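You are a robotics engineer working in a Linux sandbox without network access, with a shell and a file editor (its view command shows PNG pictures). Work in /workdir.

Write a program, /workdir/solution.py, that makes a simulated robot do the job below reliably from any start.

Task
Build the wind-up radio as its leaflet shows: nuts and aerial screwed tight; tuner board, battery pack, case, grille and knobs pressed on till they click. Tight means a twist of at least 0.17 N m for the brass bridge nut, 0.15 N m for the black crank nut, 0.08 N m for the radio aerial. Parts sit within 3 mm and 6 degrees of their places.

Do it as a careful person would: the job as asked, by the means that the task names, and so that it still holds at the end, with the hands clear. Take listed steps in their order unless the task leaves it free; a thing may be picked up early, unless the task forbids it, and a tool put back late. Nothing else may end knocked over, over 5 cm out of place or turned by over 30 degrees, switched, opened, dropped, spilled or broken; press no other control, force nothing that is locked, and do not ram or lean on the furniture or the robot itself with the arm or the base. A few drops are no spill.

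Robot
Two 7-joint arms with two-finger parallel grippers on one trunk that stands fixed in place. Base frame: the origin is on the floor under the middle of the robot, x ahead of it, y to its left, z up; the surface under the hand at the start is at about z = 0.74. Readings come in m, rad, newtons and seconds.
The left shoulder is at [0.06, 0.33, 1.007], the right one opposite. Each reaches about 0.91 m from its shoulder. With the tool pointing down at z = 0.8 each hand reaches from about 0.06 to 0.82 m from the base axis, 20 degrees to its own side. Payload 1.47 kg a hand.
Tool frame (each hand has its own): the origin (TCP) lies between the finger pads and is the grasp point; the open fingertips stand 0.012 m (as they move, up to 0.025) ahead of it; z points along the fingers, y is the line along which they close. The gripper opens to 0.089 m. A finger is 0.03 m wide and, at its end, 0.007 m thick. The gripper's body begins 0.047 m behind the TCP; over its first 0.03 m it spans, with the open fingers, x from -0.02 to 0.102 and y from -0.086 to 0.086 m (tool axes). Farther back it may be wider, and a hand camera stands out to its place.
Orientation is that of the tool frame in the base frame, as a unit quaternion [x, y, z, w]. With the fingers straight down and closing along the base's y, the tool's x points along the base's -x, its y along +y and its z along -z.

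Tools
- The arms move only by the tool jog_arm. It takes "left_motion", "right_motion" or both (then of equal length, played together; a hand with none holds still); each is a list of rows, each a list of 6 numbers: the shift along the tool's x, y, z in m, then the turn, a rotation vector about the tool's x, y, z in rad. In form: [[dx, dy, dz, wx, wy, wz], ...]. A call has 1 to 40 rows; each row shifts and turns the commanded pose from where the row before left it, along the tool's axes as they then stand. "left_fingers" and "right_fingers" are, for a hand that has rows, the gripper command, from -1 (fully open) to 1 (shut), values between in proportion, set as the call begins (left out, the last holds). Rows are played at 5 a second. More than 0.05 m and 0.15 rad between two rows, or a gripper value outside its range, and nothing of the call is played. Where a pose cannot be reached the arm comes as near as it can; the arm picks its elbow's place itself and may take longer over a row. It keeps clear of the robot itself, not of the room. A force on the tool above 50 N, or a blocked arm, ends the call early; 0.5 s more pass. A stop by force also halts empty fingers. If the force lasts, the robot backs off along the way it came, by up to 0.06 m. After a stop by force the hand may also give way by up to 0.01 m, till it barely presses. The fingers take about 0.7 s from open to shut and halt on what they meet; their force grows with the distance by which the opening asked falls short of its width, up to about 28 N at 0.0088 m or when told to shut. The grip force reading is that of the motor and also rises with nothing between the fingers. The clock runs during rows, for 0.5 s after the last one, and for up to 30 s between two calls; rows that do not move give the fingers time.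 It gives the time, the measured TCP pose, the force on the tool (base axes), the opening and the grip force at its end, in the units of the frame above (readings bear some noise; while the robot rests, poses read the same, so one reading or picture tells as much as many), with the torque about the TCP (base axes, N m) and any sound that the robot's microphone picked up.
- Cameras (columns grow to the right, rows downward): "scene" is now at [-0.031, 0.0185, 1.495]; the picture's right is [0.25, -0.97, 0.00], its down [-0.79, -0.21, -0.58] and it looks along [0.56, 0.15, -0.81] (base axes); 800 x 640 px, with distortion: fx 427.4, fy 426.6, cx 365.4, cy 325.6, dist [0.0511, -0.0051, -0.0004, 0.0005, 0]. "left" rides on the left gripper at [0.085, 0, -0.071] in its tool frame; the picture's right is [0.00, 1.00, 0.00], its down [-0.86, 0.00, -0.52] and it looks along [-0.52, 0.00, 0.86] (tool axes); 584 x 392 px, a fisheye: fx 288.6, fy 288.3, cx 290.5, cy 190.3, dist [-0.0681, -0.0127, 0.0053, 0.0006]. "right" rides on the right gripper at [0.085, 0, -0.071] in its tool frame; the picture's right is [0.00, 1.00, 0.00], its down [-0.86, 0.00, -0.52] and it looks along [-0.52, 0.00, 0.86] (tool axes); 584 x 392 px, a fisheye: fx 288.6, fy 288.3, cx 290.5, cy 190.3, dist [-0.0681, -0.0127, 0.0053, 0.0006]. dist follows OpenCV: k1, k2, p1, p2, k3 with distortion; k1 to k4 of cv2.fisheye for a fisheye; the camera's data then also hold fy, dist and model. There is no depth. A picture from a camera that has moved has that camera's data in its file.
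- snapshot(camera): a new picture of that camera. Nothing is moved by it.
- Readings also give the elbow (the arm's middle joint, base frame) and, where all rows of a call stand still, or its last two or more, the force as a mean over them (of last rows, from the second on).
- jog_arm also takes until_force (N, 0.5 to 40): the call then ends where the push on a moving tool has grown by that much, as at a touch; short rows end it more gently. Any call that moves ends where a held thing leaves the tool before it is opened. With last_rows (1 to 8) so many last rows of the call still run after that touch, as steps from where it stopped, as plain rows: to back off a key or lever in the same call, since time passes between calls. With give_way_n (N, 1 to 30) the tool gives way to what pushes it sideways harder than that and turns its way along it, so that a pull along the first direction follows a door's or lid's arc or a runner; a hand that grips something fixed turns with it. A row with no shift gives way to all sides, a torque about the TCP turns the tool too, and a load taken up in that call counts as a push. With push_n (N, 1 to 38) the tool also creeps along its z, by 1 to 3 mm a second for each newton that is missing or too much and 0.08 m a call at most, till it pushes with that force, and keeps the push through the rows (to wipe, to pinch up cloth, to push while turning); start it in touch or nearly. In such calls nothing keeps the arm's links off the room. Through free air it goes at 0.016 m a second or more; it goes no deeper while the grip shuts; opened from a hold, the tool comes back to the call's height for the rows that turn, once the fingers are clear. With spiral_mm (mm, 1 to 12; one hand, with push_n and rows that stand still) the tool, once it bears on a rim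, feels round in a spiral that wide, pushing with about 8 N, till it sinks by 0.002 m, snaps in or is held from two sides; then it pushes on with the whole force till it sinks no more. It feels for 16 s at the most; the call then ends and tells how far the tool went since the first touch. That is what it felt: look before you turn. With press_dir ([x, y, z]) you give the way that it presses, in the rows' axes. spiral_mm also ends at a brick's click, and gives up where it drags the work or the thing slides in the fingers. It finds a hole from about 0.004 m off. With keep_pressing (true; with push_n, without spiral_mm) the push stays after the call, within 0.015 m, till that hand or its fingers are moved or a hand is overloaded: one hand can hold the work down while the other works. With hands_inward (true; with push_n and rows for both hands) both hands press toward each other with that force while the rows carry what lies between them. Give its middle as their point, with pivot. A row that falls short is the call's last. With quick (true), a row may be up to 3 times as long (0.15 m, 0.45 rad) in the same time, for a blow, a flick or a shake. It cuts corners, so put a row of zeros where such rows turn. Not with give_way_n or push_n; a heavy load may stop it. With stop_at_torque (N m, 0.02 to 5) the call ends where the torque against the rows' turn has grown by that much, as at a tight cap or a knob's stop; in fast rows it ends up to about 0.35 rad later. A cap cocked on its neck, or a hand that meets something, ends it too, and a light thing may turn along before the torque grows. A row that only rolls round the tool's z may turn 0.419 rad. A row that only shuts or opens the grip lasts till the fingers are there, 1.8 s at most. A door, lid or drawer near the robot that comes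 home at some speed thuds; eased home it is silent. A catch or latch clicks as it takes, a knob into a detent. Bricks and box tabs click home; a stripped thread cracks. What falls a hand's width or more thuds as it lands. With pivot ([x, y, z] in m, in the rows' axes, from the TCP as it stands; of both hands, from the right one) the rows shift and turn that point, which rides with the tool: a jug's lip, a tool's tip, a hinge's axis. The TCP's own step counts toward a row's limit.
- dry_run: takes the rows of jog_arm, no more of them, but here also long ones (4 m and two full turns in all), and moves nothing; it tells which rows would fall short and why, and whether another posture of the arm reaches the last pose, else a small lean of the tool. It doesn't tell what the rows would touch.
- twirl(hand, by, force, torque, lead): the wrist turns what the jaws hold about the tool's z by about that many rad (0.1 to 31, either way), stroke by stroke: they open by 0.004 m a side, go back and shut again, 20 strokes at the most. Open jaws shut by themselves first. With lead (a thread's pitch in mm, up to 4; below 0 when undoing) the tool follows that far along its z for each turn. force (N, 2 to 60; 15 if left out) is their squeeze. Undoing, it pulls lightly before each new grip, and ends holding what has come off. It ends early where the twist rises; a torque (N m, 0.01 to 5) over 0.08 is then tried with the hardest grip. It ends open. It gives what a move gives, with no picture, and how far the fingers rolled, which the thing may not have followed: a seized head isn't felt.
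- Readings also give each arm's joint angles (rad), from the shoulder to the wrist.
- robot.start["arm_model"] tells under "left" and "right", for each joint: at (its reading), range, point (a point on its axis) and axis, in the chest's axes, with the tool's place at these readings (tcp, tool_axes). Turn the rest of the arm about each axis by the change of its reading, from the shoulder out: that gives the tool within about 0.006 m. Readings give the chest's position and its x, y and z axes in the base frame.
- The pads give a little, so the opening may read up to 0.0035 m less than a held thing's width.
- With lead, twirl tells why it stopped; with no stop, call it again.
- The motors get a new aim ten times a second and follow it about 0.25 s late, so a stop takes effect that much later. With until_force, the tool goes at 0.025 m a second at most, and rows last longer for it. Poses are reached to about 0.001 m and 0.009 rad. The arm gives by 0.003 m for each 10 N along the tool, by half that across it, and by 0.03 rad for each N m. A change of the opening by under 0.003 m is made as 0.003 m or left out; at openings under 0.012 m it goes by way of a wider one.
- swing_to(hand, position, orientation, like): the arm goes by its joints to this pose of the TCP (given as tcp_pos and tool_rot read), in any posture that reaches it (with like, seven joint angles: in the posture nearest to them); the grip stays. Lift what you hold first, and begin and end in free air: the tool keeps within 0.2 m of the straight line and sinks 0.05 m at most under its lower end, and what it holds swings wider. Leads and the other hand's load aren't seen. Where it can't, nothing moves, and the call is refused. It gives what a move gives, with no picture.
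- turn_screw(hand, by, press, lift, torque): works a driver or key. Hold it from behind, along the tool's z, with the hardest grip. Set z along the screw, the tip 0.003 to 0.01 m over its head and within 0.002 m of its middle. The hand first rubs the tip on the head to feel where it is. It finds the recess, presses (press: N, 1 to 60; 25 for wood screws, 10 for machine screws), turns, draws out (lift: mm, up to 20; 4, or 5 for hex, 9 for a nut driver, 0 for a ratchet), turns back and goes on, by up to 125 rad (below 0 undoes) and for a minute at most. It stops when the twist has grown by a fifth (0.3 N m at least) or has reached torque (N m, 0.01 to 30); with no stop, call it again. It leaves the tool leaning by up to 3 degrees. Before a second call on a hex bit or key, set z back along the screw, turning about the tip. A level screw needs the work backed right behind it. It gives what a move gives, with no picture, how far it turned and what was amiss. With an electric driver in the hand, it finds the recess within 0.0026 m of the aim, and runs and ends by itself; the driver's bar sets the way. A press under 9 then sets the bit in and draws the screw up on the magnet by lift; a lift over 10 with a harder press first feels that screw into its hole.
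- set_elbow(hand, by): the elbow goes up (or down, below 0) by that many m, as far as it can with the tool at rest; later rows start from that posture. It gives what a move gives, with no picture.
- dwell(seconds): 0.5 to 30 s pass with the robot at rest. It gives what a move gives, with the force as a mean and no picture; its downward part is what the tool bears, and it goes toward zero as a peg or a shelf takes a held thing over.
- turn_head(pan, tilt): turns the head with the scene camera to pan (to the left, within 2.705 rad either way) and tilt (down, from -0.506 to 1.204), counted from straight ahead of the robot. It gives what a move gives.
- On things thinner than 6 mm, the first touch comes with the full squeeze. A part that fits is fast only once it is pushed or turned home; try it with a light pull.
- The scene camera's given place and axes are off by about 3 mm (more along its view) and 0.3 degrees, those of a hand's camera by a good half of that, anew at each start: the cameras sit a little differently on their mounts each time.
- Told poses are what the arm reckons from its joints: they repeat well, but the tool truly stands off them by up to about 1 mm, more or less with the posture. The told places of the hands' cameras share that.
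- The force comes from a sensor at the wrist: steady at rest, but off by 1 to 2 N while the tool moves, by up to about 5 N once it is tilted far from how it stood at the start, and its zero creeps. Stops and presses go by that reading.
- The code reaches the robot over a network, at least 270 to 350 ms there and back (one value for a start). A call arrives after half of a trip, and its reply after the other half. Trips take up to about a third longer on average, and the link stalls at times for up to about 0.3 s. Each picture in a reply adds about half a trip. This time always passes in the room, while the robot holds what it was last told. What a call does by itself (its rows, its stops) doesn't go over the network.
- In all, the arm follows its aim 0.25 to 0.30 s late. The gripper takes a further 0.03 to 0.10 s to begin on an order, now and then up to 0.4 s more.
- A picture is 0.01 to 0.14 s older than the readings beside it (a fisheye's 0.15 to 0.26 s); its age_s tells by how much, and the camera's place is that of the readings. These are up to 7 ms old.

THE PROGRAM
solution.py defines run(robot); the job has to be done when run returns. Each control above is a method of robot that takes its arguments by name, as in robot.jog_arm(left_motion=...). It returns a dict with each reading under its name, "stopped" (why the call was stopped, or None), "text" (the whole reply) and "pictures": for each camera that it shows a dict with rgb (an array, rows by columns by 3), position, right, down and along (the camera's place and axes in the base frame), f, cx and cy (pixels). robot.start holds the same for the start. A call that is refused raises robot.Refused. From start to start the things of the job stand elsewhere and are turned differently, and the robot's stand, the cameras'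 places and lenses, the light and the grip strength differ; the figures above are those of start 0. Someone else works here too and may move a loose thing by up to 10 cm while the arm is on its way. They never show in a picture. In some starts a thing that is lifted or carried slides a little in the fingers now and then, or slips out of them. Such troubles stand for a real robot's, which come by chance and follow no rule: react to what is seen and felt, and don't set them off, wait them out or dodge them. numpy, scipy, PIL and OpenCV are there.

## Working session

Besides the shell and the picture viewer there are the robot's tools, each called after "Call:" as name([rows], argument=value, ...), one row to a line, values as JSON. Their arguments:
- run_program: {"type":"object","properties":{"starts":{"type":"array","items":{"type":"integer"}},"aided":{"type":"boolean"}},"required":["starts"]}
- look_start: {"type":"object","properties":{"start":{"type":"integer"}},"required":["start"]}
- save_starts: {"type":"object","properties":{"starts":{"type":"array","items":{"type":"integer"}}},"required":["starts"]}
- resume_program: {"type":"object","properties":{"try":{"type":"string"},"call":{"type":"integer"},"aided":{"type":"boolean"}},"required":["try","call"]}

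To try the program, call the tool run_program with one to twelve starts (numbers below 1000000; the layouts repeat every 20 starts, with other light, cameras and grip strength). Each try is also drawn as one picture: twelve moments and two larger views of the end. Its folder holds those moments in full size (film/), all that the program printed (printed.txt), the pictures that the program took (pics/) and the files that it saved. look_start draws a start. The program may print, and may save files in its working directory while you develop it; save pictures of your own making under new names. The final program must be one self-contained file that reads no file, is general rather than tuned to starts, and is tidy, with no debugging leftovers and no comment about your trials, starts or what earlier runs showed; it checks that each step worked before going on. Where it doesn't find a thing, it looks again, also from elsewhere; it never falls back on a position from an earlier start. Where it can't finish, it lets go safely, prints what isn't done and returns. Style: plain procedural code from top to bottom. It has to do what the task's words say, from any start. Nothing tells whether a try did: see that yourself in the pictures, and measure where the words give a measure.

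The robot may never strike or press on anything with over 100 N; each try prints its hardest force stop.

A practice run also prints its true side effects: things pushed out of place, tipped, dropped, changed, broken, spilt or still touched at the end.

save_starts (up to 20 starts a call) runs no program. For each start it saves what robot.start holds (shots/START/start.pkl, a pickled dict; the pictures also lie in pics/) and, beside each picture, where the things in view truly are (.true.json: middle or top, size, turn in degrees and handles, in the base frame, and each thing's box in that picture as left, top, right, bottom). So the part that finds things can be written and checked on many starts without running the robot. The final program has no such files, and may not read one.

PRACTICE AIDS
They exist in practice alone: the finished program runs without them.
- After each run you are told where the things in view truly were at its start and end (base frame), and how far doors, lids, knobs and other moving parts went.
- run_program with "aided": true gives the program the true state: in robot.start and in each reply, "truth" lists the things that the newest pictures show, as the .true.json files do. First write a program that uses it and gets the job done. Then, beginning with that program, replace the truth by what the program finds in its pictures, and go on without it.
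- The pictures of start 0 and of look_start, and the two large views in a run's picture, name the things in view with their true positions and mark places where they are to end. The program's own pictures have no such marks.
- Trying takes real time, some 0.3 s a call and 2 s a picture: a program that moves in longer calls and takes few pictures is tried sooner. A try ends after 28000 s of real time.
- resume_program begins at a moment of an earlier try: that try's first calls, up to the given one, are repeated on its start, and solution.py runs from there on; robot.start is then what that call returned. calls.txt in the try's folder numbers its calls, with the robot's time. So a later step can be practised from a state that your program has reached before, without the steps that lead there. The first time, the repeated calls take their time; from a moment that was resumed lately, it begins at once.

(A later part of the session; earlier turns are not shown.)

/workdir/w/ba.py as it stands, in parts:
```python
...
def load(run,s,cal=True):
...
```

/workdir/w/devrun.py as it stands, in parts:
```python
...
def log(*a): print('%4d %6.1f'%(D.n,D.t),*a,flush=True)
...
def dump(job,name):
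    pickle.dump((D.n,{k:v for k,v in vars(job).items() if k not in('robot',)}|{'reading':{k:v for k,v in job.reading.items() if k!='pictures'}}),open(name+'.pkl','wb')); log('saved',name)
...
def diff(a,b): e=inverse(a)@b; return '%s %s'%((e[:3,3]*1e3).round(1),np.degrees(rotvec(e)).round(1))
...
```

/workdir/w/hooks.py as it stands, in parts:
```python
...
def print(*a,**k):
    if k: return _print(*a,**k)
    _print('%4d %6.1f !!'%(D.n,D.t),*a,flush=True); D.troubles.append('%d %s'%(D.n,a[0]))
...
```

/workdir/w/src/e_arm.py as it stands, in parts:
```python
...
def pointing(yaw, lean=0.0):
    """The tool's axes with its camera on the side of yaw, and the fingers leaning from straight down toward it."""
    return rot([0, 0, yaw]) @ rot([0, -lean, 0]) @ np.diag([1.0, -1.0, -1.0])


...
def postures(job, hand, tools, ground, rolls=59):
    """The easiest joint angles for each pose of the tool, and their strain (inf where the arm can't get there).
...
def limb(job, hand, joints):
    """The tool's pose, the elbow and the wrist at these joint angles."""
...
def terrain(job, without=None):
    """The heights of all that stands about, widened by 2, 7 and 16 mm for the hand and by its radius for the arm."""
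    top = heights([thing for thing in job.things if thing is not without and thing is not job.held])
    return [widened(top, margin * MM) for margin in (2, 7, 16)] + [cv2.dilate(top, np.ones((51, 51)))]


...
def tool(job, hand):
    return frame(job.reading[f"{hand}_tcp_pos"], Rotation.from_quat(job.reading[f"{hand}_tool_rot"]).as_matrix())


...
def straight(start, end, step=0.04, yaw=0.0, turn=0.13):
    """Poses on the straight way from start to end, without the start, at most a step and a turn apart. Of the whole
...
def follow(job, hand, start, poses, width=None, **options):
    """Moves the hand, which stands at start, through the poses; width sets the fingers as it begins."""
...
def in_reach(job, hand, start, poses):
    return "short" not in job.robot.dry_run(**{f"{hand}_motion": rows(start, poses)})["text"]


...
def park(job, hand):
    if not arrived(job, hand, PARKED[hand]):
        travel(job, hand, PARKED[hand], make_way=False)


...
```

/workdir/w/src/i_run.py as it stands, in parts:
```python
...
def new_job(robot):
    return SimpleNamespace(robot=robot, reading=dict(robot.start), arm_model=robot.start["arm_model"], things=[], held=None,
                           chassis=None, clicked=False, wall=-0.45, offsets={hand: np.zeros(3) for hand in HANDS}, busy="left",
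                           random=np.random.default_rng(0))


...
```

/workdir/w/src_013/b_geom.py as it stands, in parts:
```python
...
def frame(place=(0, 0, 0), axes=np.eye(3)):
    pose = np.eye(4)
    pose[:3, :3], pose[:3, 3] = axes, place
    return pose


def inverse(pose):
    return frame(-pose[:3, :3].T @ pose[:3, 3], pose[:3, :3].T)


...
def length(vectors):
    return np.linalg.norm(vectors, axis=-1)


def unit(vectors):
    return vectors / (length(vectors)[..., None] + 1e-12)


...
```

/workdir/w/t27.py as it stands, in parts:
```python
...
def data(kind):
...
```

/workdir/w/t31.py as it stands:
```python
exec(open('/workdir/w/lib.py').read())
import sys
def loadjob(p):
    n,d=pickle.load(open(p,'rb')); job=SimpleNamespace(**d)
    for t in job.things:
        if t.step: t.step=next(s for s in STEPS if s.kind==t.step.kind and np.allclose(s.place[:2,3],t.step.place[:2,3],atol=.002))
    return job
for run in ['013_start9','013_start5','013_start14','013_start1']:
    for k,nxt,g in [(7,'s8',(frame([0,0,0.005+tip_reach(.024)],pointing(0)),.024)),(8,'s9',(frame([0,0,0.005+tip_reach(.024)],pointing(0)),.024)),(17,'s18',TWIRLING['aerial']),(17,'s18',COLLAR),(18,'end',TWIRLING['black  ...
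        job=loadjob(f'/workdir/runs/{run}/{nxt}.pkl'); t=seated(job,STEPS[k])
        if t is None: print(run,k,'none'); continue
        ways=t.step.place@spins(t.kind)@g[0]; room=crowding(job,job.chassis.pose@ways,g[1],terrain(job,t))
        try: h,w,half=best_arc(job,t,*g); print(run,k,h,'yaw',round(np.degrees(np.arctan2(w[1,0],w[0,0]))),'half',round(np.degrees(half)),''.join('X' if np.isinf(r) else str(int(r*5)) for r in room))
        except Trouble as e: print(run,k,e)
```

```bash
cd /workdir/runs; head -8 018_start0/log.txt | cut -c1-330; echo; grep -E "^ +(8[3-9]|9[0-2]) " 018_start0/log.txt | cut -c1-300; echo; grep -E "^ +(81[0-9]|82[0-6]|83[0-9]) " 018_start8/log.txt | cut -c1-250
```

```text
   1    0.0  . dry_run right hand would fall short: row 13, 14, 15, 16, 17, 18, 19, 20, 21, 22, 23, 24, 25, 26, 27 (row 13: the arm would meet the robot's body; short by 0.014 m and 0.122 rad; another posture of the arm rea
   3    4.0  . jog_arm right motion=28 [ 412.4 -172.5 1120.2] F [0.0, -0.2, 0.1] Tz 0.0 w88.7 the right forearm leant on something, up to 55 N | hardest press of base, trunk or arm so far: 54 N | stops so far: 1 | stopped in row 9 (right hand): the arm was blocked (forearm on something outside); the commanded pose is now the mea
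   4    7.7  . swing_to right  [ 449.8 -179.7  931.1] F [0.3, 0.1, 0.5] Tz 0.0 w88.7 hardest press of base, trunk or arm so far: 54 N | stops so far: 1
   5   13.2  . swing_to right  [ 330.4 -309.6 1380.1] F [0.1, 0.9, 0.3] Tz -0.08 w88.7 hardest press of base, trunk or arm so far: 54 N | stops so far: 1
   6   16.6  . swing_to left  [333.4 500.6 994.7] F [-0.2, -0.1, -0.1] Tz 0.01 w88.7 hardest press of base, trunk or arm so far: 54 N | stops so far: 1
   9   21.4  . swing_to left  [594.2 500.  994.9] F [-0.1, 0.0, -0.3] Tz 0.0 w88.7 hardest press of base, trunk or arm so far: 54 N | stops so far: 1
  12   25.7  . swing_to left  [593.6 239.6 995. ] F [-0.4, 0.1, 0.0] Tz -0.01 w88.7 hardest press of base, trunk or arm so far: 54 N | stops so far: 1
  15   29.6  . swing_to left  [ 314.5  239.9 1004.3] F [-0.1, 0.1, 0.1] Tz -0.01 w88.7 hardest press of base, trunk or arm so far: 54 N | stops so far: 1

  83  176.2  . jog_arm right motion=4 [375.4 -89.  850.2] F [0.3, -0.1, 0.2] Tz 0.02 w88.7 hardest press of base, trunk or arm so far: 54 N | stops so far: 1
  85  177.5 recognised dynamo[390. -93. 754.] tilt94 c1.4 s0.53?; missing []
  85  177.5 plan dynamo[390. -93. 754.] tilt94 c1.4 s0.53 left w28 th60 tip[-4.  0. 12.] pick -34 put 45 tilt15 [ 0.39 -0.09] 11s
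  86  191.5  . jog_arm left motion=1 fingers=0.153 [ 199.8  600.  1120. ] F [-0.1, -0.2, -0.1] Tz -0.01 w37.2 hardest press of base, trunk or arm so far: 54 N | stops so far: 1
  87  191.5  . dry_run right hand would fall short: row 16, 17, 18, 19, 20, 21, 22, 23, 24, 25, 26, 27 (row 16: the arm would meet the robot's body; short by 0.022 m and 0.122 rad; another posture of the arm reaches the las
  89  196.5  . jog_arm right motion=28 [ 356.  -180.9 1070.1] F [-0.2, -0.2, -0.1] Tz -0.01 w88.7 the right forearm leant on something, up to 45 N | hardest press of base, trunk or arm so far: 54 N | stops so far: 2 | stopped in row 14 (right hand): the arm was blocked; the commanded pose is now the
  90  199.7  . swing_to right  [ 450.2 -180.4 1043.3] F [-0.1, -0.3, -0.1] Tz 0.01 w88.7 hardest press of base, trunk or arm so far: 54 N | stops so far: 2
  91  204.7  . swing_to right  [ 330.1 -310.8 1380. ] F [0.1, 0.3, 0.3] Tz -0.01 w88.7 hardest press of base, trunk or arm so far: 54 N | stops so far: 2
  92  208.0  . swing_to left  [481.7  85.8 999. ] F [-0.1, -0.6, -0.6] Tz -0.02 w37.2 hardest press of base, trunk or arm so far: 54 N | stops so far: 2

 810 1476.0  . jog_arm right motion=1 fingers=-0.477 [ 330.3 -310.  1380.4] F [0.0, -1.9, 0.8] Tz 0.21 w66.0 
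 811 1477.4  . jog_arm left motion=2 [ 419.4 -250.4  926.5] F [0.9, 0.5, -0.7] Tz -0.01 w88.8 
 812 1480.0  . swing_to left  [ 514.2  456.5 1094. ] F [0.7, 0.8, -0.3] Tz 0.01 w88.8 
 813 1482.1  . swing_to left  [ 199.1  599.6 1119.7] F [0.4, 0.2, -0.6] Tz 0.0 w88.8 
 814 1485.2  . swing_to right  [ 491.7 -375.9 1139.7] F [0.2, -2.7, 0.9] Tz 0.33 w66.0 
 815 1487.0  . swing_to right  [ 351.7 -303.   943.9] F [-0.5, -2.2, -0.1] Tz 0.17 w66.0 
 817 1489.4  . jog_arm right motion=6 [ 352.3 -302.4  879. ] F [-0.1, -1.7, 0.2] Tz 0.14 w66.0 the right forearm leant on something, up to 68 N | hardest press of base, trunk or arm so far: 57 N | stops so far: 1 | stopped in row 5 (right hand): the 
 819 1491.1  . jog_arm right motion=4 [ 352.5 -303.1  878. ] F [-0.3, -1.8, 0.2] Tz 0.14 w66.0 the right forearm leant on something, up to 48 N | hardest press of base, trunk or arm so far: 57 N | stops so far: 2 | stopped in row 3 (right hand): the 
 820 1492.4  . jog_arm right motion=2 [ 352.5 -304.3  943. ] F [0.0, -1.9, 0.3] Tz 0.16 w66.0 the right forearm leant on something, up to 39 N | hardest press of base, trunk or arm so far: 57 N | stops so far: 2
 821 1496.1  . swing_to right  [ 504.5 -289.4 1037.7] F [0.4, -1.0, 1.4] Tz 0.01 w66.0 hardest press of base, trunk or arm so far: 57 N | stops so far: 2
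 822 1497.8  . swing_to right  [ 449.7 -179.3 1049.4] F [0.0, -0.2, 0.5] Tz 0.0 w66.0 hardest press of base, trunk or arm so far: 57 N | stops so far: 2
 823 1501.2  . swing_to right  [ 456.1 -325.9 1006. ] F [0.2, -1.9, 0.5] Tz 0.21 w66.0 hardest press of base, trunk or arm so far: 57 N | stops so far: 2
 824 1502.7  . swing_to right  [ 352.2 -302.8  944.2] F [-0.3, -1.6, 0.3] Tz 0.13 w66.0 hardest press of base, trunk or arm so far: 57 N | stops so far: 2
 826 1505.5  . jog_arm right motion=6 [ 351.5 -301.7  891.8] F [-2.4, -1.3, 1.4] Tz 0.05 w66.0 the right forearm leant on something, up to 63 N | hardest press of base, trunk or arm so far: 57 N | stops so far: 3 | stopped in row 5 (right hand): the 
 826 1505.5 !! speaker: the hand found no way
 826 1505.5 plan speaker[ 400. -276.  761.] tilt71 c1.8 s0.39 right w56 th-30 tip[-5.  0. 38.] pick 40 1s
 830 1515.6  . swing_to right  [ 352.4 -303.1 1103.9] F [-0.1, -1.8, -0.2] Tz 0.16 w66.0 hardest press of base, trunk or arm so far: 57 N | stops so far: 3
 831 1515.6  . dry_run right hand would fall short: row 7, 8, 9 (row 7: joint 2, 4 at its end (1 is at the shoulder); short by 0.031 m and 0.0 rad; another posture of the arm reaches the last pose)
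 832 1515.6  . dry_run right hand would fall short: row 7, 8, 9 (row 7: joint 2, 4 at its end (1 is at the shoulder); short by 0.031 m and 0.0 rad; another posture of the arm reaches the last pose)
 833 1519.3  . swing_to right  [ 451.  -179.8 1048.7] F [-0.2, -0.2, 0.4] Tz 0.01 w66.0 hardest press of base, trunk or arm so far: 57 N | stops so far: 3
 834 1522.7  . swing_to right  [ 455.8 -327.5 1006.8] F [0.0, -2.2, 0.4] Tz 0.24 w66.0 hardest press of base, trunk or arm so far: 57 N | stops so far: 3
 835 1524.3  . swing_to right  [ 352.1 -303.1  943.7] F [-0.4, -2.1, 0.1] Tz 0.17 w66.0 hardest press of base, trunk or arm so far: 57 N | stops so far: 3
 837 1528.2  . jog_arm right motion=6 [ 341.5 -300.5  863. ] F [-4.9, -0.6, 0.0] Tz -0.08 w66.0 the right forearm leant on something, up to 239 N | hardest press of base, trunk or arm so far: 238 N | stops so far: 4 | stopped in row 5 (right hand): t
 839 1531.1  . jog_arm right motion=4 [ 341.3 -297.8  870. ] F [-1.8, -1.8, 1.2] Tz 0.1 w66.0 the right forearm leant on something, up to 92 N | hardest press of base, trunk or arm so far: 238 N | stops so far: 5 | stopped in row 4 (right hand): the 
 839 1531.1 !! speaker: the hand found no way
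 839 1531.1 plan speaker[ 400. -276.  761.] tilt71 c1.8 s0.39 right w56 th30 tip[-8.  0. 36.] pick -40 1s
```

```bash
cd /workdir/w; cat > t33.py <<'E'
exec(open('/workdir/w/t31.py').read().split('for run')[0])
for r in sorted(glob.glob('/workdir/runs/01[38]_start*')):
    job=loadjob(r+'/s0.pkl'); s=int(r.split('start')[1]); print(s,'wall %.3f'%job.wall,end=' | ')
print()
for s in range(20):
    st=pickle.load(open(f'/workdir/shots/{s}/start.pkl','rb'))
    print(s,np.array(st['right_tcp_pos']),np.array(st['right_elbow']),np.array(st['right_joint angles']),np.array(st['left_tcp_pos']))
E
python3 t33.py; grep -n "^ *\(2\|3\|4\|5\|6\) " /workdir/runs/018_start{6,8}/log.txt | cut -c1-200
```

```text
1 wall -0.663 | 12 wall -0.559 | 14 wall -0.559 | 3 wall -0.559 | 5 wall -0.659 | 9 wall -0.611 | 0 wall -0.455 | 10 wall -0.511 | 12 wall -0.559 | 2 wall -0.511 | 3 wall -0.559 | 4 wall -0.611 | 6 wall -0.663 | 8 wall -0.511 | 
0 [ 0.44 -0.14  1.04] [ 0.08 -0.37  1.3 ] [ 1.26 -0.25 -0.71  2.01 -0.17  1.32 -2.54] [0.41 0.22 1.04]
1 [ 0.42 -0.26  1.09] [ 0.1  -0.52  1.24] [ 1.55 -0.79 -0.89  2.   -0.59  1.69 -2.38] [0.38 0.09 1.11]
2 [ 0.44 -0.16  1.07] [ 0.1  -0.41  1.29] [ 1.5  -0.39 -0.88  1.98 -0.3   1.42 -2.44] [0.41 0.21 1.06]
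3 [ 0.37 -0.14  1.09] [ 0.03 -0.41  1.29] [ 1.02 -0.44 -0.36  2.07 -0.15  1.49 -2.44] [0.37 0.14 1.08]
4 [ 0.44 -0.13  1.06] [ 0.08 -0.35  1.3 ] [ 1.05 -0.19 -0.52  1.94 -0.1   1.37 -2.58] [0.4  0.23 1.03]
5 [ 0.41 -0.22  1.04] [ 0.07 -0.48  1.26] [ 1.36 -0.64 -0.81  2.2  -0.45  1.43 -2.41] [0.37 0.12 1.08]
6 [ 0.36 -0.29  1.12] [ 0.04 -0.53  1.23] [ 1.31 -0.86 -0.66  2.08 -0.5   1.77 -2.41] [0.32 0.04 1.14]
7 [ 0.5  -0.06  1.12] [ 0.16 -0.29  1.29] [ 0.08  0.18  0.53  1.4  -0.09  1.58 -2.54] [0.39 0.25 1.05]
8 [ 0.43 -0.18  1.07] [ 0.09 -0.43  1.29] [ 1.43 -0.46 -0.83  2.02 -0.33  1.45 -2.44] [0.41 0.22 1.04]
9 [ 0.44 -0.14  1.04] [ 0.08 -0.35  1.3 ] [ 1.04 -0.2  -0.53  2.01 -0.1   1.3  -2.58] [0.41 0.22 1.05]
10 [ 0.37 -0.14  1.09] [ 0.04 -0.41  1.29] [ 1.04 -0.44 -0.38  2.09 -0.15  1.47 -2.43] [0.42 0.2  1.08]
11 [ 0.35 -0.19  1.1 ] [ 0.02 -0.45  1.28] [ 1.08 -0.6  -0.42  2.13 -0.23  1.57 -2.41] [0.38 0.09 1.07]
12 [ 0.42 -0.2   1.04] [ 0.08 -0.46  1.27] [ 1.4  -0.57 -0.83  2.15 -0.41  1.42 -2.41] [0.44 0.14 1.06]
13 [ 0.4  -0.23  1.09] [ 0.06 -0.48  1.26] [ 1.35 -0.65 -0.75  2.06 -0.42  1.58 -2.43] [0.39 0.05 1.09]
14 [ 0.34 -0.19  1.12] [ 0.02 -0.46  1.27] [ 1.11 -0.61 -0.43  2.08 -0.24  1.62 -2.4 ] [0.38 0.1  1.09]
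15 [ 0.42 -0.19  1.05] [ 0.09 -0.45  1.28] [ 1.44 -0.51 -0.85  2.1  -0.38  1.41 -2.42] [0.36 0.16 1.1 ]
16 [ 0.45 -0.11  1.04] [ 0.08 -0.32  1.3 ] [ 0.59 -0.11 -0.07  1.95 -0.01  1.3  -2.62] [0.39 0.25 1.06]
17 [ 0.44 -0.15  1.05] [ 0.09 -0.41  1.29] [ 1.47 -0.36 -0.88  2.03 -0.28  1.36 -2.46] [0.36 0.16 1.1 ]
18 [ 0.4  -0.23  1.04] [ 0.06 -0.49  1.26] [ 1.34 -0.67 -0.79  2.2  -0.46  1.46 -2.42] [0.38 0.1  1.07]
19 [ 0.37 -0.12  1.09] [ 0.04 -0.39  1.3 ] [ 1.02 -0.37 -0.35  2.03 -0.12  1.46 -2.43] [0.42 0.19 1.04]
/workdir/runs/018_start6/log.txt:2:   2    6.8  . swing_to left  [332.8 500.2 994.3] F [0.2, 0.4, 0.2] Tz -0.03 w88.8 
/workdir/runs/018_start6/log.txt:3:   5   11.8  . swing_to left  [593.3 500.3 995.2] F [0.0, 0.4, 0.7] Tz -0.02 w88.8 
/workdir/runs/018_start8/log.txt:2:   2    4.7  . swing_to right  [ 450.6 -180.1  931.8] F [0.0, 0.1, 0.2] Tz 0.01 w88.8 
/workdir/runs/018_start8/log.txt:3:   3   10.1  . swing_to right  [ 330.  -310.4 1379.8] F [0.2, -2.1, 0.1] Tz 0.21 w88.8 
/workdir/runs/018_start8/log.txt:4:   4   13.8  . swing_to left  [333.5 500.2 995. ] F [0.3, 0.1, -0.7] Tz 0.0 w88.8 
```

View /workdir/runs/018_start8/film.png

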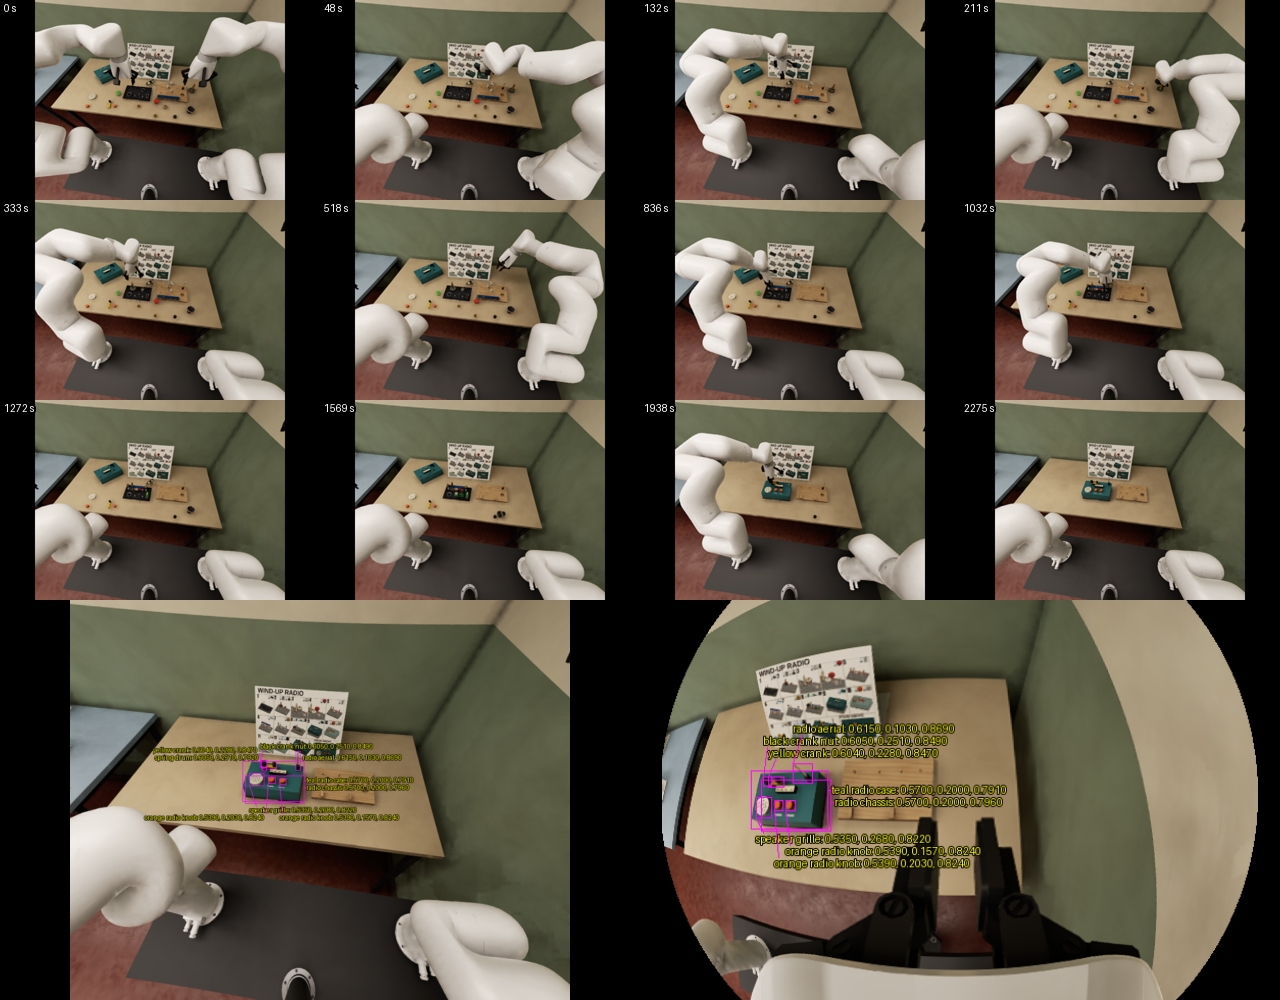

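```bash
cd /workdir/w; cat > exp.py <<'E'
def experiment(robot):
    job=new_job(robot); job.wall=-0.66; job.things=[]; rng=np.random.default_rng(int(robot.start['left_tcp_pos'][0]*1e4)); data=[]
    park(job,'right'); hand='left'; ground=terrain(job)
    r=robot.dry_run(left_motion=[[0,0,0.02,0,0,0.3]]); log({k:v for k,v in r.items()})
    def J(): return np.array(job.reading['left_joint angles'])
    def rnd():
        while True:
            T=frame([rng.uniform(.3,.62),rng.uniform(.0,.55),rng.uniform(.95,1.02)],pointing(rng.uniform(-np.pi,np.pi),rng.choice([0,0,rng.uniform(-.8,.8)])))
            j,s=postures(job,hand,T[None],ground,233)
            if s[0]<2: return T,j[0]
    for k in range(9):
        T,j=rnd()
        try: act(job,'swing_to',hand=hand,position=T[:3,3].tolist(),orientation=Rotation.from_matrix(T[:3,:3]).as_quat().tolist(),like=j.tolist())
        except robot.Refused: continue
        data.append(('swing',j,J(),T))
        for m in range(2):
            for _ in range(50):
                G,_=rnd(); here=tool(job,hand); turn=(G@inverse(here))[:2,:2]; yaw=np.arctan2(turn[1,0]-turn[0,1],np.trace(turn))
                way=straight(here,G,yaw=yaw); jj,s=postures(job,hand,np.array(way),ground)
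                if np.isfinite(s).all() and np.abs(np.diff(jj[:,6])).max(initial=0)<1 and in_reach(job,hand,here,way): break
            n=4 if m==0 else 40
            for i in range(0,len(way),n):
                j0=J(); st=here if i==0 else way[i-1]; follow(job,hand,st,way[i:i+n]); data.append(('jog',j0,J(),st,way[i:i+n],job.reading['left_elbow']))
            j0=J(); follow(job,hand,G,[G]*5); data.append(('still',j0,J(),G,[G]*5,job.reading['left_elbow']))
        j0=J(); e0=job.reading['left_elbow']; act(job,'set_elbow',hand=hand,by=0.05); data.append(('elbow',j0,J(),e0,job.reading['left_elbow']))
    pickle.dump((data,robot.start['arm_model'],robot.start['chest position']),open('ik.pkl','wb'))
E
cat > ../solution.py <<'E'
import sys
sys.path.insert(0, '/workdir/w')
from devrun import run
E
```

```text
(no output)
```

Call:
run_program(starts=[6,1])

```text
start 6: the program ran to its end; ended at 178 s after 96 calls; force stops 0; side effects: none; picture: runs/019_start6/film.png
truly, at the start (base frame, m): radio chassis middle [0.513, 0.057, 0.796], turned 38.0 degrees; spring drum middle [0.581, -0.211, 0.794], turned 76.0 degrees; cream gear middle [0.332, -0.264, 0.757], turned -4.0 degrees; red gear middle [0.39, -0.139, 0.755], turned -86.0 degrees; small dynamo middle [0.387, -0.298, 0.756], turned -139.0 degrees; white spacer middle [0.32, -0.186, 0.757], turned -54.0 degrees; white spacer middle [0.269, -0.078, 0.757], turned -144.0 degrees; blue gear bridge middle [0.442, -0.226, 0.769], turned -90.0 degrees; small loudspeaker middle [0.58, -0.46, 0.764], turned 110.0 degrees; yellow crank middle [0.303, 0.25, 0.755], turned 11.0 degrees; brass bridge nut middle [0.365, -0.153, 0.747], turned -93.0 degrees; brass bridge nut middle [0.339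, -0.088, 0.747], turned -22.0 degrees; tuner board middle [0.313, 0.099, 0.771], turned -95.0 degrees; green battery pack middle [0.306, -0.024, 0.747], turned 80.0 degrees; teal radio case middle [0.544, 0.324, 0.779], turned 3.0 degrees; speaker grille middle [0.323, 0.476, 0.747], turned 71.0 degrees
truly, at the end (base frame, m): radio chassis middle [0.513, 0.057, 0.796], turned 38.0 degrees; spring drum middle [0.581, -0.211, 0.794], turned 76.0 degrees; cream gear middle [0.332, -0.264, 0.757], turned -4.0 degrees; red gear middle [0.39, -0.139, 0.755], turned -86.0 degrees; small dynamo middle [0.387, -0.298, 0.756], turned -139.0 degrees; white spacer middle [0.32, -0.186, 0.757], turned -54.0 degrees; white spacer middle [0.269, -0.078, 0.757], turned -144.0 degrees; blue gear bridge middle [0.442, -0.226, 0.769], turned -90.0 degrees; small loudspeaker middle [0.58, -0.46, 0.764], turned 110.0 degrees; yellow crank middle [0.303, 0.25, 0.755], turned 11.0 degrees; brass bridge nut middle [0.365, -0.153, 0.747], turned -93.0 degrees; brass bridge nut middle [0.339, -0.088, 0.747], turned -22.0 degrees; tuner board middle [0.313, 0.099, 0.771], turned -95.0 degrees; green battery pack middle [0.306, -0.024, 0.747], turned 80.0 degrees; teal radio case middle [0.544, 0.324, 0.779], turned 3.0 degrees; speaker grille middle [0.323, 0.476, 0.747], turned 71.0 degrees

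start 1: the program ran to its end; ended at 162 s after 95 calls; force stops 0; side effects: none; picture: runs/019_start1/film.png
truly, at the start (base frame, m): radio chassis middle [0.52, 0.05, 0.796], turned -90.0 degrees; spring drum middle [0.684, -0.384, 0.78], turned -126.0 degrees; cream gear middle [0.65, 0.015, 0.757], turned -48.0 degrees; red gear middle [0.658, -0.204, 0.753], turned -84.0 degrees; small dynamo middle [0.67, -0.089, 0.756], turned -49.0 degrees; white spacer middle [0.569, -0.183, 0.771], turned -22.0 degrees; white spacer middle [0.493, -0.387, 0.771], turned 156.0 degrees; blue gear bridge middle [0.481, -0.267, 0.769], turned -86.0 degrees; small loudspeaker middle [0.358, -0.326, 0.764], turned 5.0 degrees; yellow crank middle [0.386, -0.001, 0.755], turned -100.0 degrees; brass bridge nut middle [0.338, -0.242, 0.747], turned 74.0 degrees; brass bridge nut middle [0.454, -0.111, 0.747], turned 24.0 degrees; tuner board middle [0.38, 0.174, 0.749], turned -116.0 degrees; green battery pack middle [0.301, 0.175, 0.747], turned 83.0 degrees; teal radio case middle [0.465, 0.309, 0.779], turned 1.0 degrees; speaker grille middle [0.407, 0.462, 0.747], turned 133.0 degrees
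truly, at the end (base frame, m): radio chassis middle [0.52, 0.05, 0.796], turned -90.0 degrees; spring drum middle [0.684, -0.384, 0.78], turned -126.0 degrees; cream gear middle [0.65, 0.015, 0.757], turned -48.0 degrees; red gear middle [0.658, -0.204, 0.753], turned -84.0 degrees; small dynamo middle [0.67, -0.089, 0.756], turned -49.0 degrees; white spacer middle [0.569, -0.183, 0.771], turned -22.0 degrees; white spacer middle [0.493, -0.387, 0.771], turned 156.0 degrees; blue gear bridge middle [0.481, -0.267, 0.769], turned -86.0 degrees; small loudspeaker middle [0.358, -0.326, 0.764], turned 5.0 degrees; yellow crank middle [0.386, -0.001, 0.755], turned -100.0 degrees; brass bridge nut middle [0.338, -0.242, 0.747], turned 74.0 degrees; brass bridge nut middle [0.454, -0.111, 0.747], turned 24.0 degrees; tuner board middle [0.38, 0.174, 0.749], turned -116.0 degrees; green battery pack middle [0.301, 0.175, 0.747], turned 83.0 degrees; teal radio case middle [0.465, 0.309, 0.779], turned 1.0 degrees; speaker grille middle [0.407, 0.462, 0.747], turned 133.0 degrees
```

```bash
cd /workdir/w; grep "text" ../runs/019_start6/log.txt | cut -c1-600; cat > t34.py <<'E'
exec(open('/workdir/w/lib.py').read())
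data=[]
for s in (6,1):
    d,model,chest=pickle.load(open(f'/workdir/runs/019_start{s}/ik.pkl','rb')); data+=d
job=SimpleNamespace(arm_model=model,reading={'chest position':chest},wall=-2,things=[],held=None); ground=terrain(job)
def swiv(j):
    T,e,w=limb(job,'left',j); S=SHOULDERS['left']; way=unit(w-S); out=e-S-((e-S)@way)*way; up=unit(UP-way[2]*way)
    return np.degrees(np.arctan2(out@np.cross(up,way),out@up)),length(w-S)
if __name__=='__main__':
  for x in data[:60]:
    a,b=swiv(x[1]),swiv(x[2]); best=swiv(postures(job,'left',limb(job,'left',x[2])[0][None],ground,233)[0][0])
    print('%-5s n%2d swivel %4.0f -> %4.0f best %4.0f span %.2f'%(x[0],len(x[4]) if x[0] in('jog','still') else 0,a[0],b[0],best[0],b[1]),x[2])
E
python3 t34.py
```

```text
   2    3.8 {'stopped': None, 'text': 'every row is in reach', 'every row is in reach': '', 'pictures': {}}
swing n 0 swivel   -0 ->   -0 best   -1 span 0.56 [ 0.3   0.37 -0.    1.44  0.    1.34 -1.29]
jog   n 3 swivel   -0 ->   -1 best    0 span 0.50 [ 0.18  0.2  -0.06  1.79  0.01  1.15 -1.49]
still n 5 swivel   -1 ->   -1 best    0 span 0.50 [ 0.18  0.2  -0.06  1.79  0.01  1.15 -1.49]
jog   n 5 swivel   -1 ->   -1 best    0 span 0.45 [ 0.31 -0.12  0.08  2.04  0.01  1.22 -1.56]
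still n 5 swivel   -1 ->   -1 best    1 span 0.45 [ 0.31 -0.12  0.08  2.04  0.01  1.22 -1.57]
elbow n 0 swivel   -1 ->   -1 best    1 span 0.45 [ 0.31 -0.12  0.08  2.04  0.01  1.22 -1.57]
swing n 0 swivel  -38 ->  -37 best  -38 span 0.40 [-0.58 -0.62  0.99  2.22  0.53  1.33  2.58]
jog   n 4 swivel  -37 ->  -30 best  -18 span 0.36 [-0.67 -0.6   0.75  2.36  0.41  1.26  2.33]
jog   n 4 swivel  -30 ->  -16 best   -1 span 0.37 [-0.85 -0.39  0.6   2.32  0.23  1.16  2.15]
jog   n 3 swivel  -16 ->   -5 best    0 span 0.42 [-0.97 -0.14  0.52  2.15  0.07  1.11  2.1 ]
still n 5 swivel   -5 ->   -5 best    0 span 0.42 [-0.97 -0.14  0.52  2.15  0.08  1.11  2.1 ]
jog   n19 swivel   -5 ->   -8 best   -0 span 0.42 [-0.55 -0.24  0.5   2.12  0.12  1.23  0.15]
still n 5 swivel   -8 ->   -8 best   -0 span 0.42 [-0.55 -0.24  0.5   2.12  0.12  1.23  0.15]
elbow n 0 swivel   -8 ->   -8 best   -0 span 0.42 [-0.55 -0.24  0.5   2.12  0.12  1.23  0.15]
swing n 0 swivel    1 ->    1 best    1 span 0.33 [-0.02 -0.38 -0.04  2.48  0.14  0.81 -0.55]
jog   n 4 swivel    1 ->   -0 best   -0 span 0.44 [ 0.05 -0.05  0.03  2.07 -0.02  1.13 -0.67]
jog   n 4 swivel   -0 ->    2 best   -2 span 0.52 [ 0.16  0.26  0.11  1.69 -0.29  1.42 -0.78]
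jog   n 3 swivel    2 ->    4 best   -1 span 0.56 [ 0.28  0.44  0.14  1.49 -0.52  1.56 -0.89]
still n 5 swivel    4 ->    4 best   -1 span 0.56 [ 0.28  0.44  0.14  1.49 -0.52  1.56 -0.89]
jog   n13 swivel    4 ->   14 best   36 span 0.30 [ 0.33 -0.71 -0.26  2.59 -0.18  1.25 -2.78]
still n 5 swivel   14 ->   14 best   36 span 0.30 [ 0.33 -0.71 -0.26  2.59 -0.18  1.25 -2.78]
elbow n 0 swivel   14 ->   14 best   36 span 0.30 [ 0.33 -0.71 -0.26  2.59 -0.18  1.25 -2.78]
swing n 0 swivel   -0 ->   -0 best   -0 span 0.49 [ 0.37  0.18 -0.04  1.85  0.01  1.11  0.77]
jog   n 4 swivel   -0 ->   -0 best   -0 span 0.48 [ 0.32  0.15 -0.02  1.87  0.    1.11  0.25]
jog   n 4 swivel   -0 ->    0 best   -0 span 0.48 [ 0.27  0.13  0.    1.9  -0.    1.11 -0.27]
jog   n 4 swivel    0 ->    0 best   -1 span 0.47 [ 0.22  0.12  0.02  1.92 -0.    1.1  -0.79]
jog   n 4 swivel    0 ->    0 best   -0 span 0.47 [ 0.18  0.1   0.03  1.94 -0.    1.1  -1.32]
jog   n 4 swivel    0 ->    0 best    0 span 0.47 [ 0.14  0.09  0.04  1.95  0.    1.11 -1.85]
still n 5 swivel    0 ->    0 best    0 span 0.47 [ 0.14  0.09  0.04  1.95  0.    1.11 -1.85]
jog   n23 swivel    0 ->   -2 best    0 span 0.51 [ 0.18  0.27 -0.12  1.76  0.54  1.68  0.7 ]
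still n 5 swivel   -2 ->   -2 best    1 span 0.51 [ 0.18  0.27 -0.12  1.76  0.54  1.68  0.7 ]
elbow n 0 swivel   -2 ->   -2 best    1 span 0.51 [ 0.18  0.27 -0.12  1.76  0.54  1.68  0.7 ]
swing n 0 swivel   22 ->   22 best   22 span 0.49 [-0.79  0.36  1.24  1.83 -0.37  1.21 -2.58]
jog   n 4 swivel   22 ->   19 best   -0 span 0.49 [-0.67  0.34  1.12  1.82 -0.33  1.19 -2.09]
jog   n 4 swivel   19 ->   17 best    0 span 0.50 [-0.56  0.32  1.    1.8  -0.29  1.18 -1.6 ]
jog   n 4 swivel   17 ->   16 best   -0 span 0.50 [-0.46  0.32  0.9   1.79 -0.27  1.17 -1.11]
jog   n 4 swivel   16 ->   14 best    0 span 0.50 [-0.36  0.32  0.81  1.77 -0.24  1.16 -0.6 ]
jog   n 4 swivel   14 ->   13 best    0 span 0.51 [-0.26  0.32  0.72  1.75 -0.23  1.16 -0.1 ]
still n 5 swivel   13 ->   13 best    1 span 0.51 [-0.26  0.32  0.72  1.76 -0.23  1.16 -0.1 ]
jog   n 8 swivel   13 ->   21 best    5 span 0.45 [-0.68  0.36  1.21  2.    0.45  0.52 -1.2 ]
still n 5 swivel   21 ->   21 best    5 span 0.45 [-0.68  0.36  1.21  2.    0.45  0.52 -1.2 ]
elbow n 0 swivel   21 ->   16 best    5 span 0.46 [-0.58  0.3   1.1   1.98  0.57  0.55 -1.29]
swing n 0 swivel    7 ->    6 best    7 span 0.32 [ 0.95 -0.18 -0.63  2.52  0.52  0.12  2.38]
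jog   n 4 swivel    6 ->    0 best  -26 span 0.29 [ 0.09 -0.47 -0.01  2.63  0.05  0.6   3.  ]
jog   n 4 swivel    0 ->  -10 best  -43 span 0.31 [-0.5  -0.59  0.25  2.57  0.17  1.08  2.97]
jog   n 1 swivel  -10 ->   -9 best  -43 span 0.32 [-0.57 -0.57  0.21  2.54  0.13  1.17  2.99]
still n 5 swivel   -9 ->   -9 best  -43 span 0.32 [-0.57 -0.57  0.21  2.53  0.12  1.18  2.99]
jog   n16 swivel   -9 ->   -1 best    2 span 0.46 [-0.37  0.09 -0.1   1.96  0.16  1.2   0.87]
still n 5 swivel   -1 ->   -1 best    1 span 0.46 [-0.37  0.09 -0.1   1.96  0.16  1.2   0.88]
elbow n 0 swivel   -1 ->   -1 best    1 span 0.46 [-0.37  0.09 -0.1   1.96  0.16  1.2   0.88]
swing n 0 swivel   -1 ->   -0 best   -1 span 0.46 [-0.02  0.07 -0.07  1.98  0.    1.09 -1.75]
jog   n 4 swivel   -0 ->    1 best    1 span 0.50 [ 0.15  0.2   0.05  1.8  -0.01  1.15 -1.2 ]
jog   n 4 swivel    1 ->    2 best    1 span 0.56 [ 0.38  0.44  0.06  1.44 -0.03  1.26 -0.72]
still n 5 swivel    2 ->    2 best   -1 span 0.56 [ 0.38  0.44  0.06  1.44 -0.03  1.26 -0.72]
jog   n12 swivel    2 ->    2 best    0 span 0.45 [-0.08 -0.07 -0.35  2.    0.    1.13 -0.33]
still n 5 swivel    2 ->    2 best    0 span 0.45 [-0.08 -0.08 -0.35  2.01  0.    1.13 -0.33]
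elbow n 0 swivel    2 ->    2 best    0 span 0.45 [-0.08 -0.08 -0.35  2.01  0.    1.13 -0.33]
swing n 0 swivel   -1 ->   -1 best   -1 span 0.43 [-0.06 -0.09  0.11  2.1   0.01  1.13  0.33]
jog   n 4 swivel   -1 ->   -3 best    1 span 0.40 [ 0.06 -0.23  0.18  2.21  0.04  1.16  0.  ]
jog   n 4 swivel   -3 ->   -5 best    0 span 0.39 [ 0.2  -0.31  0.24  2.26  0.08  1.19 -0.3 ]
```

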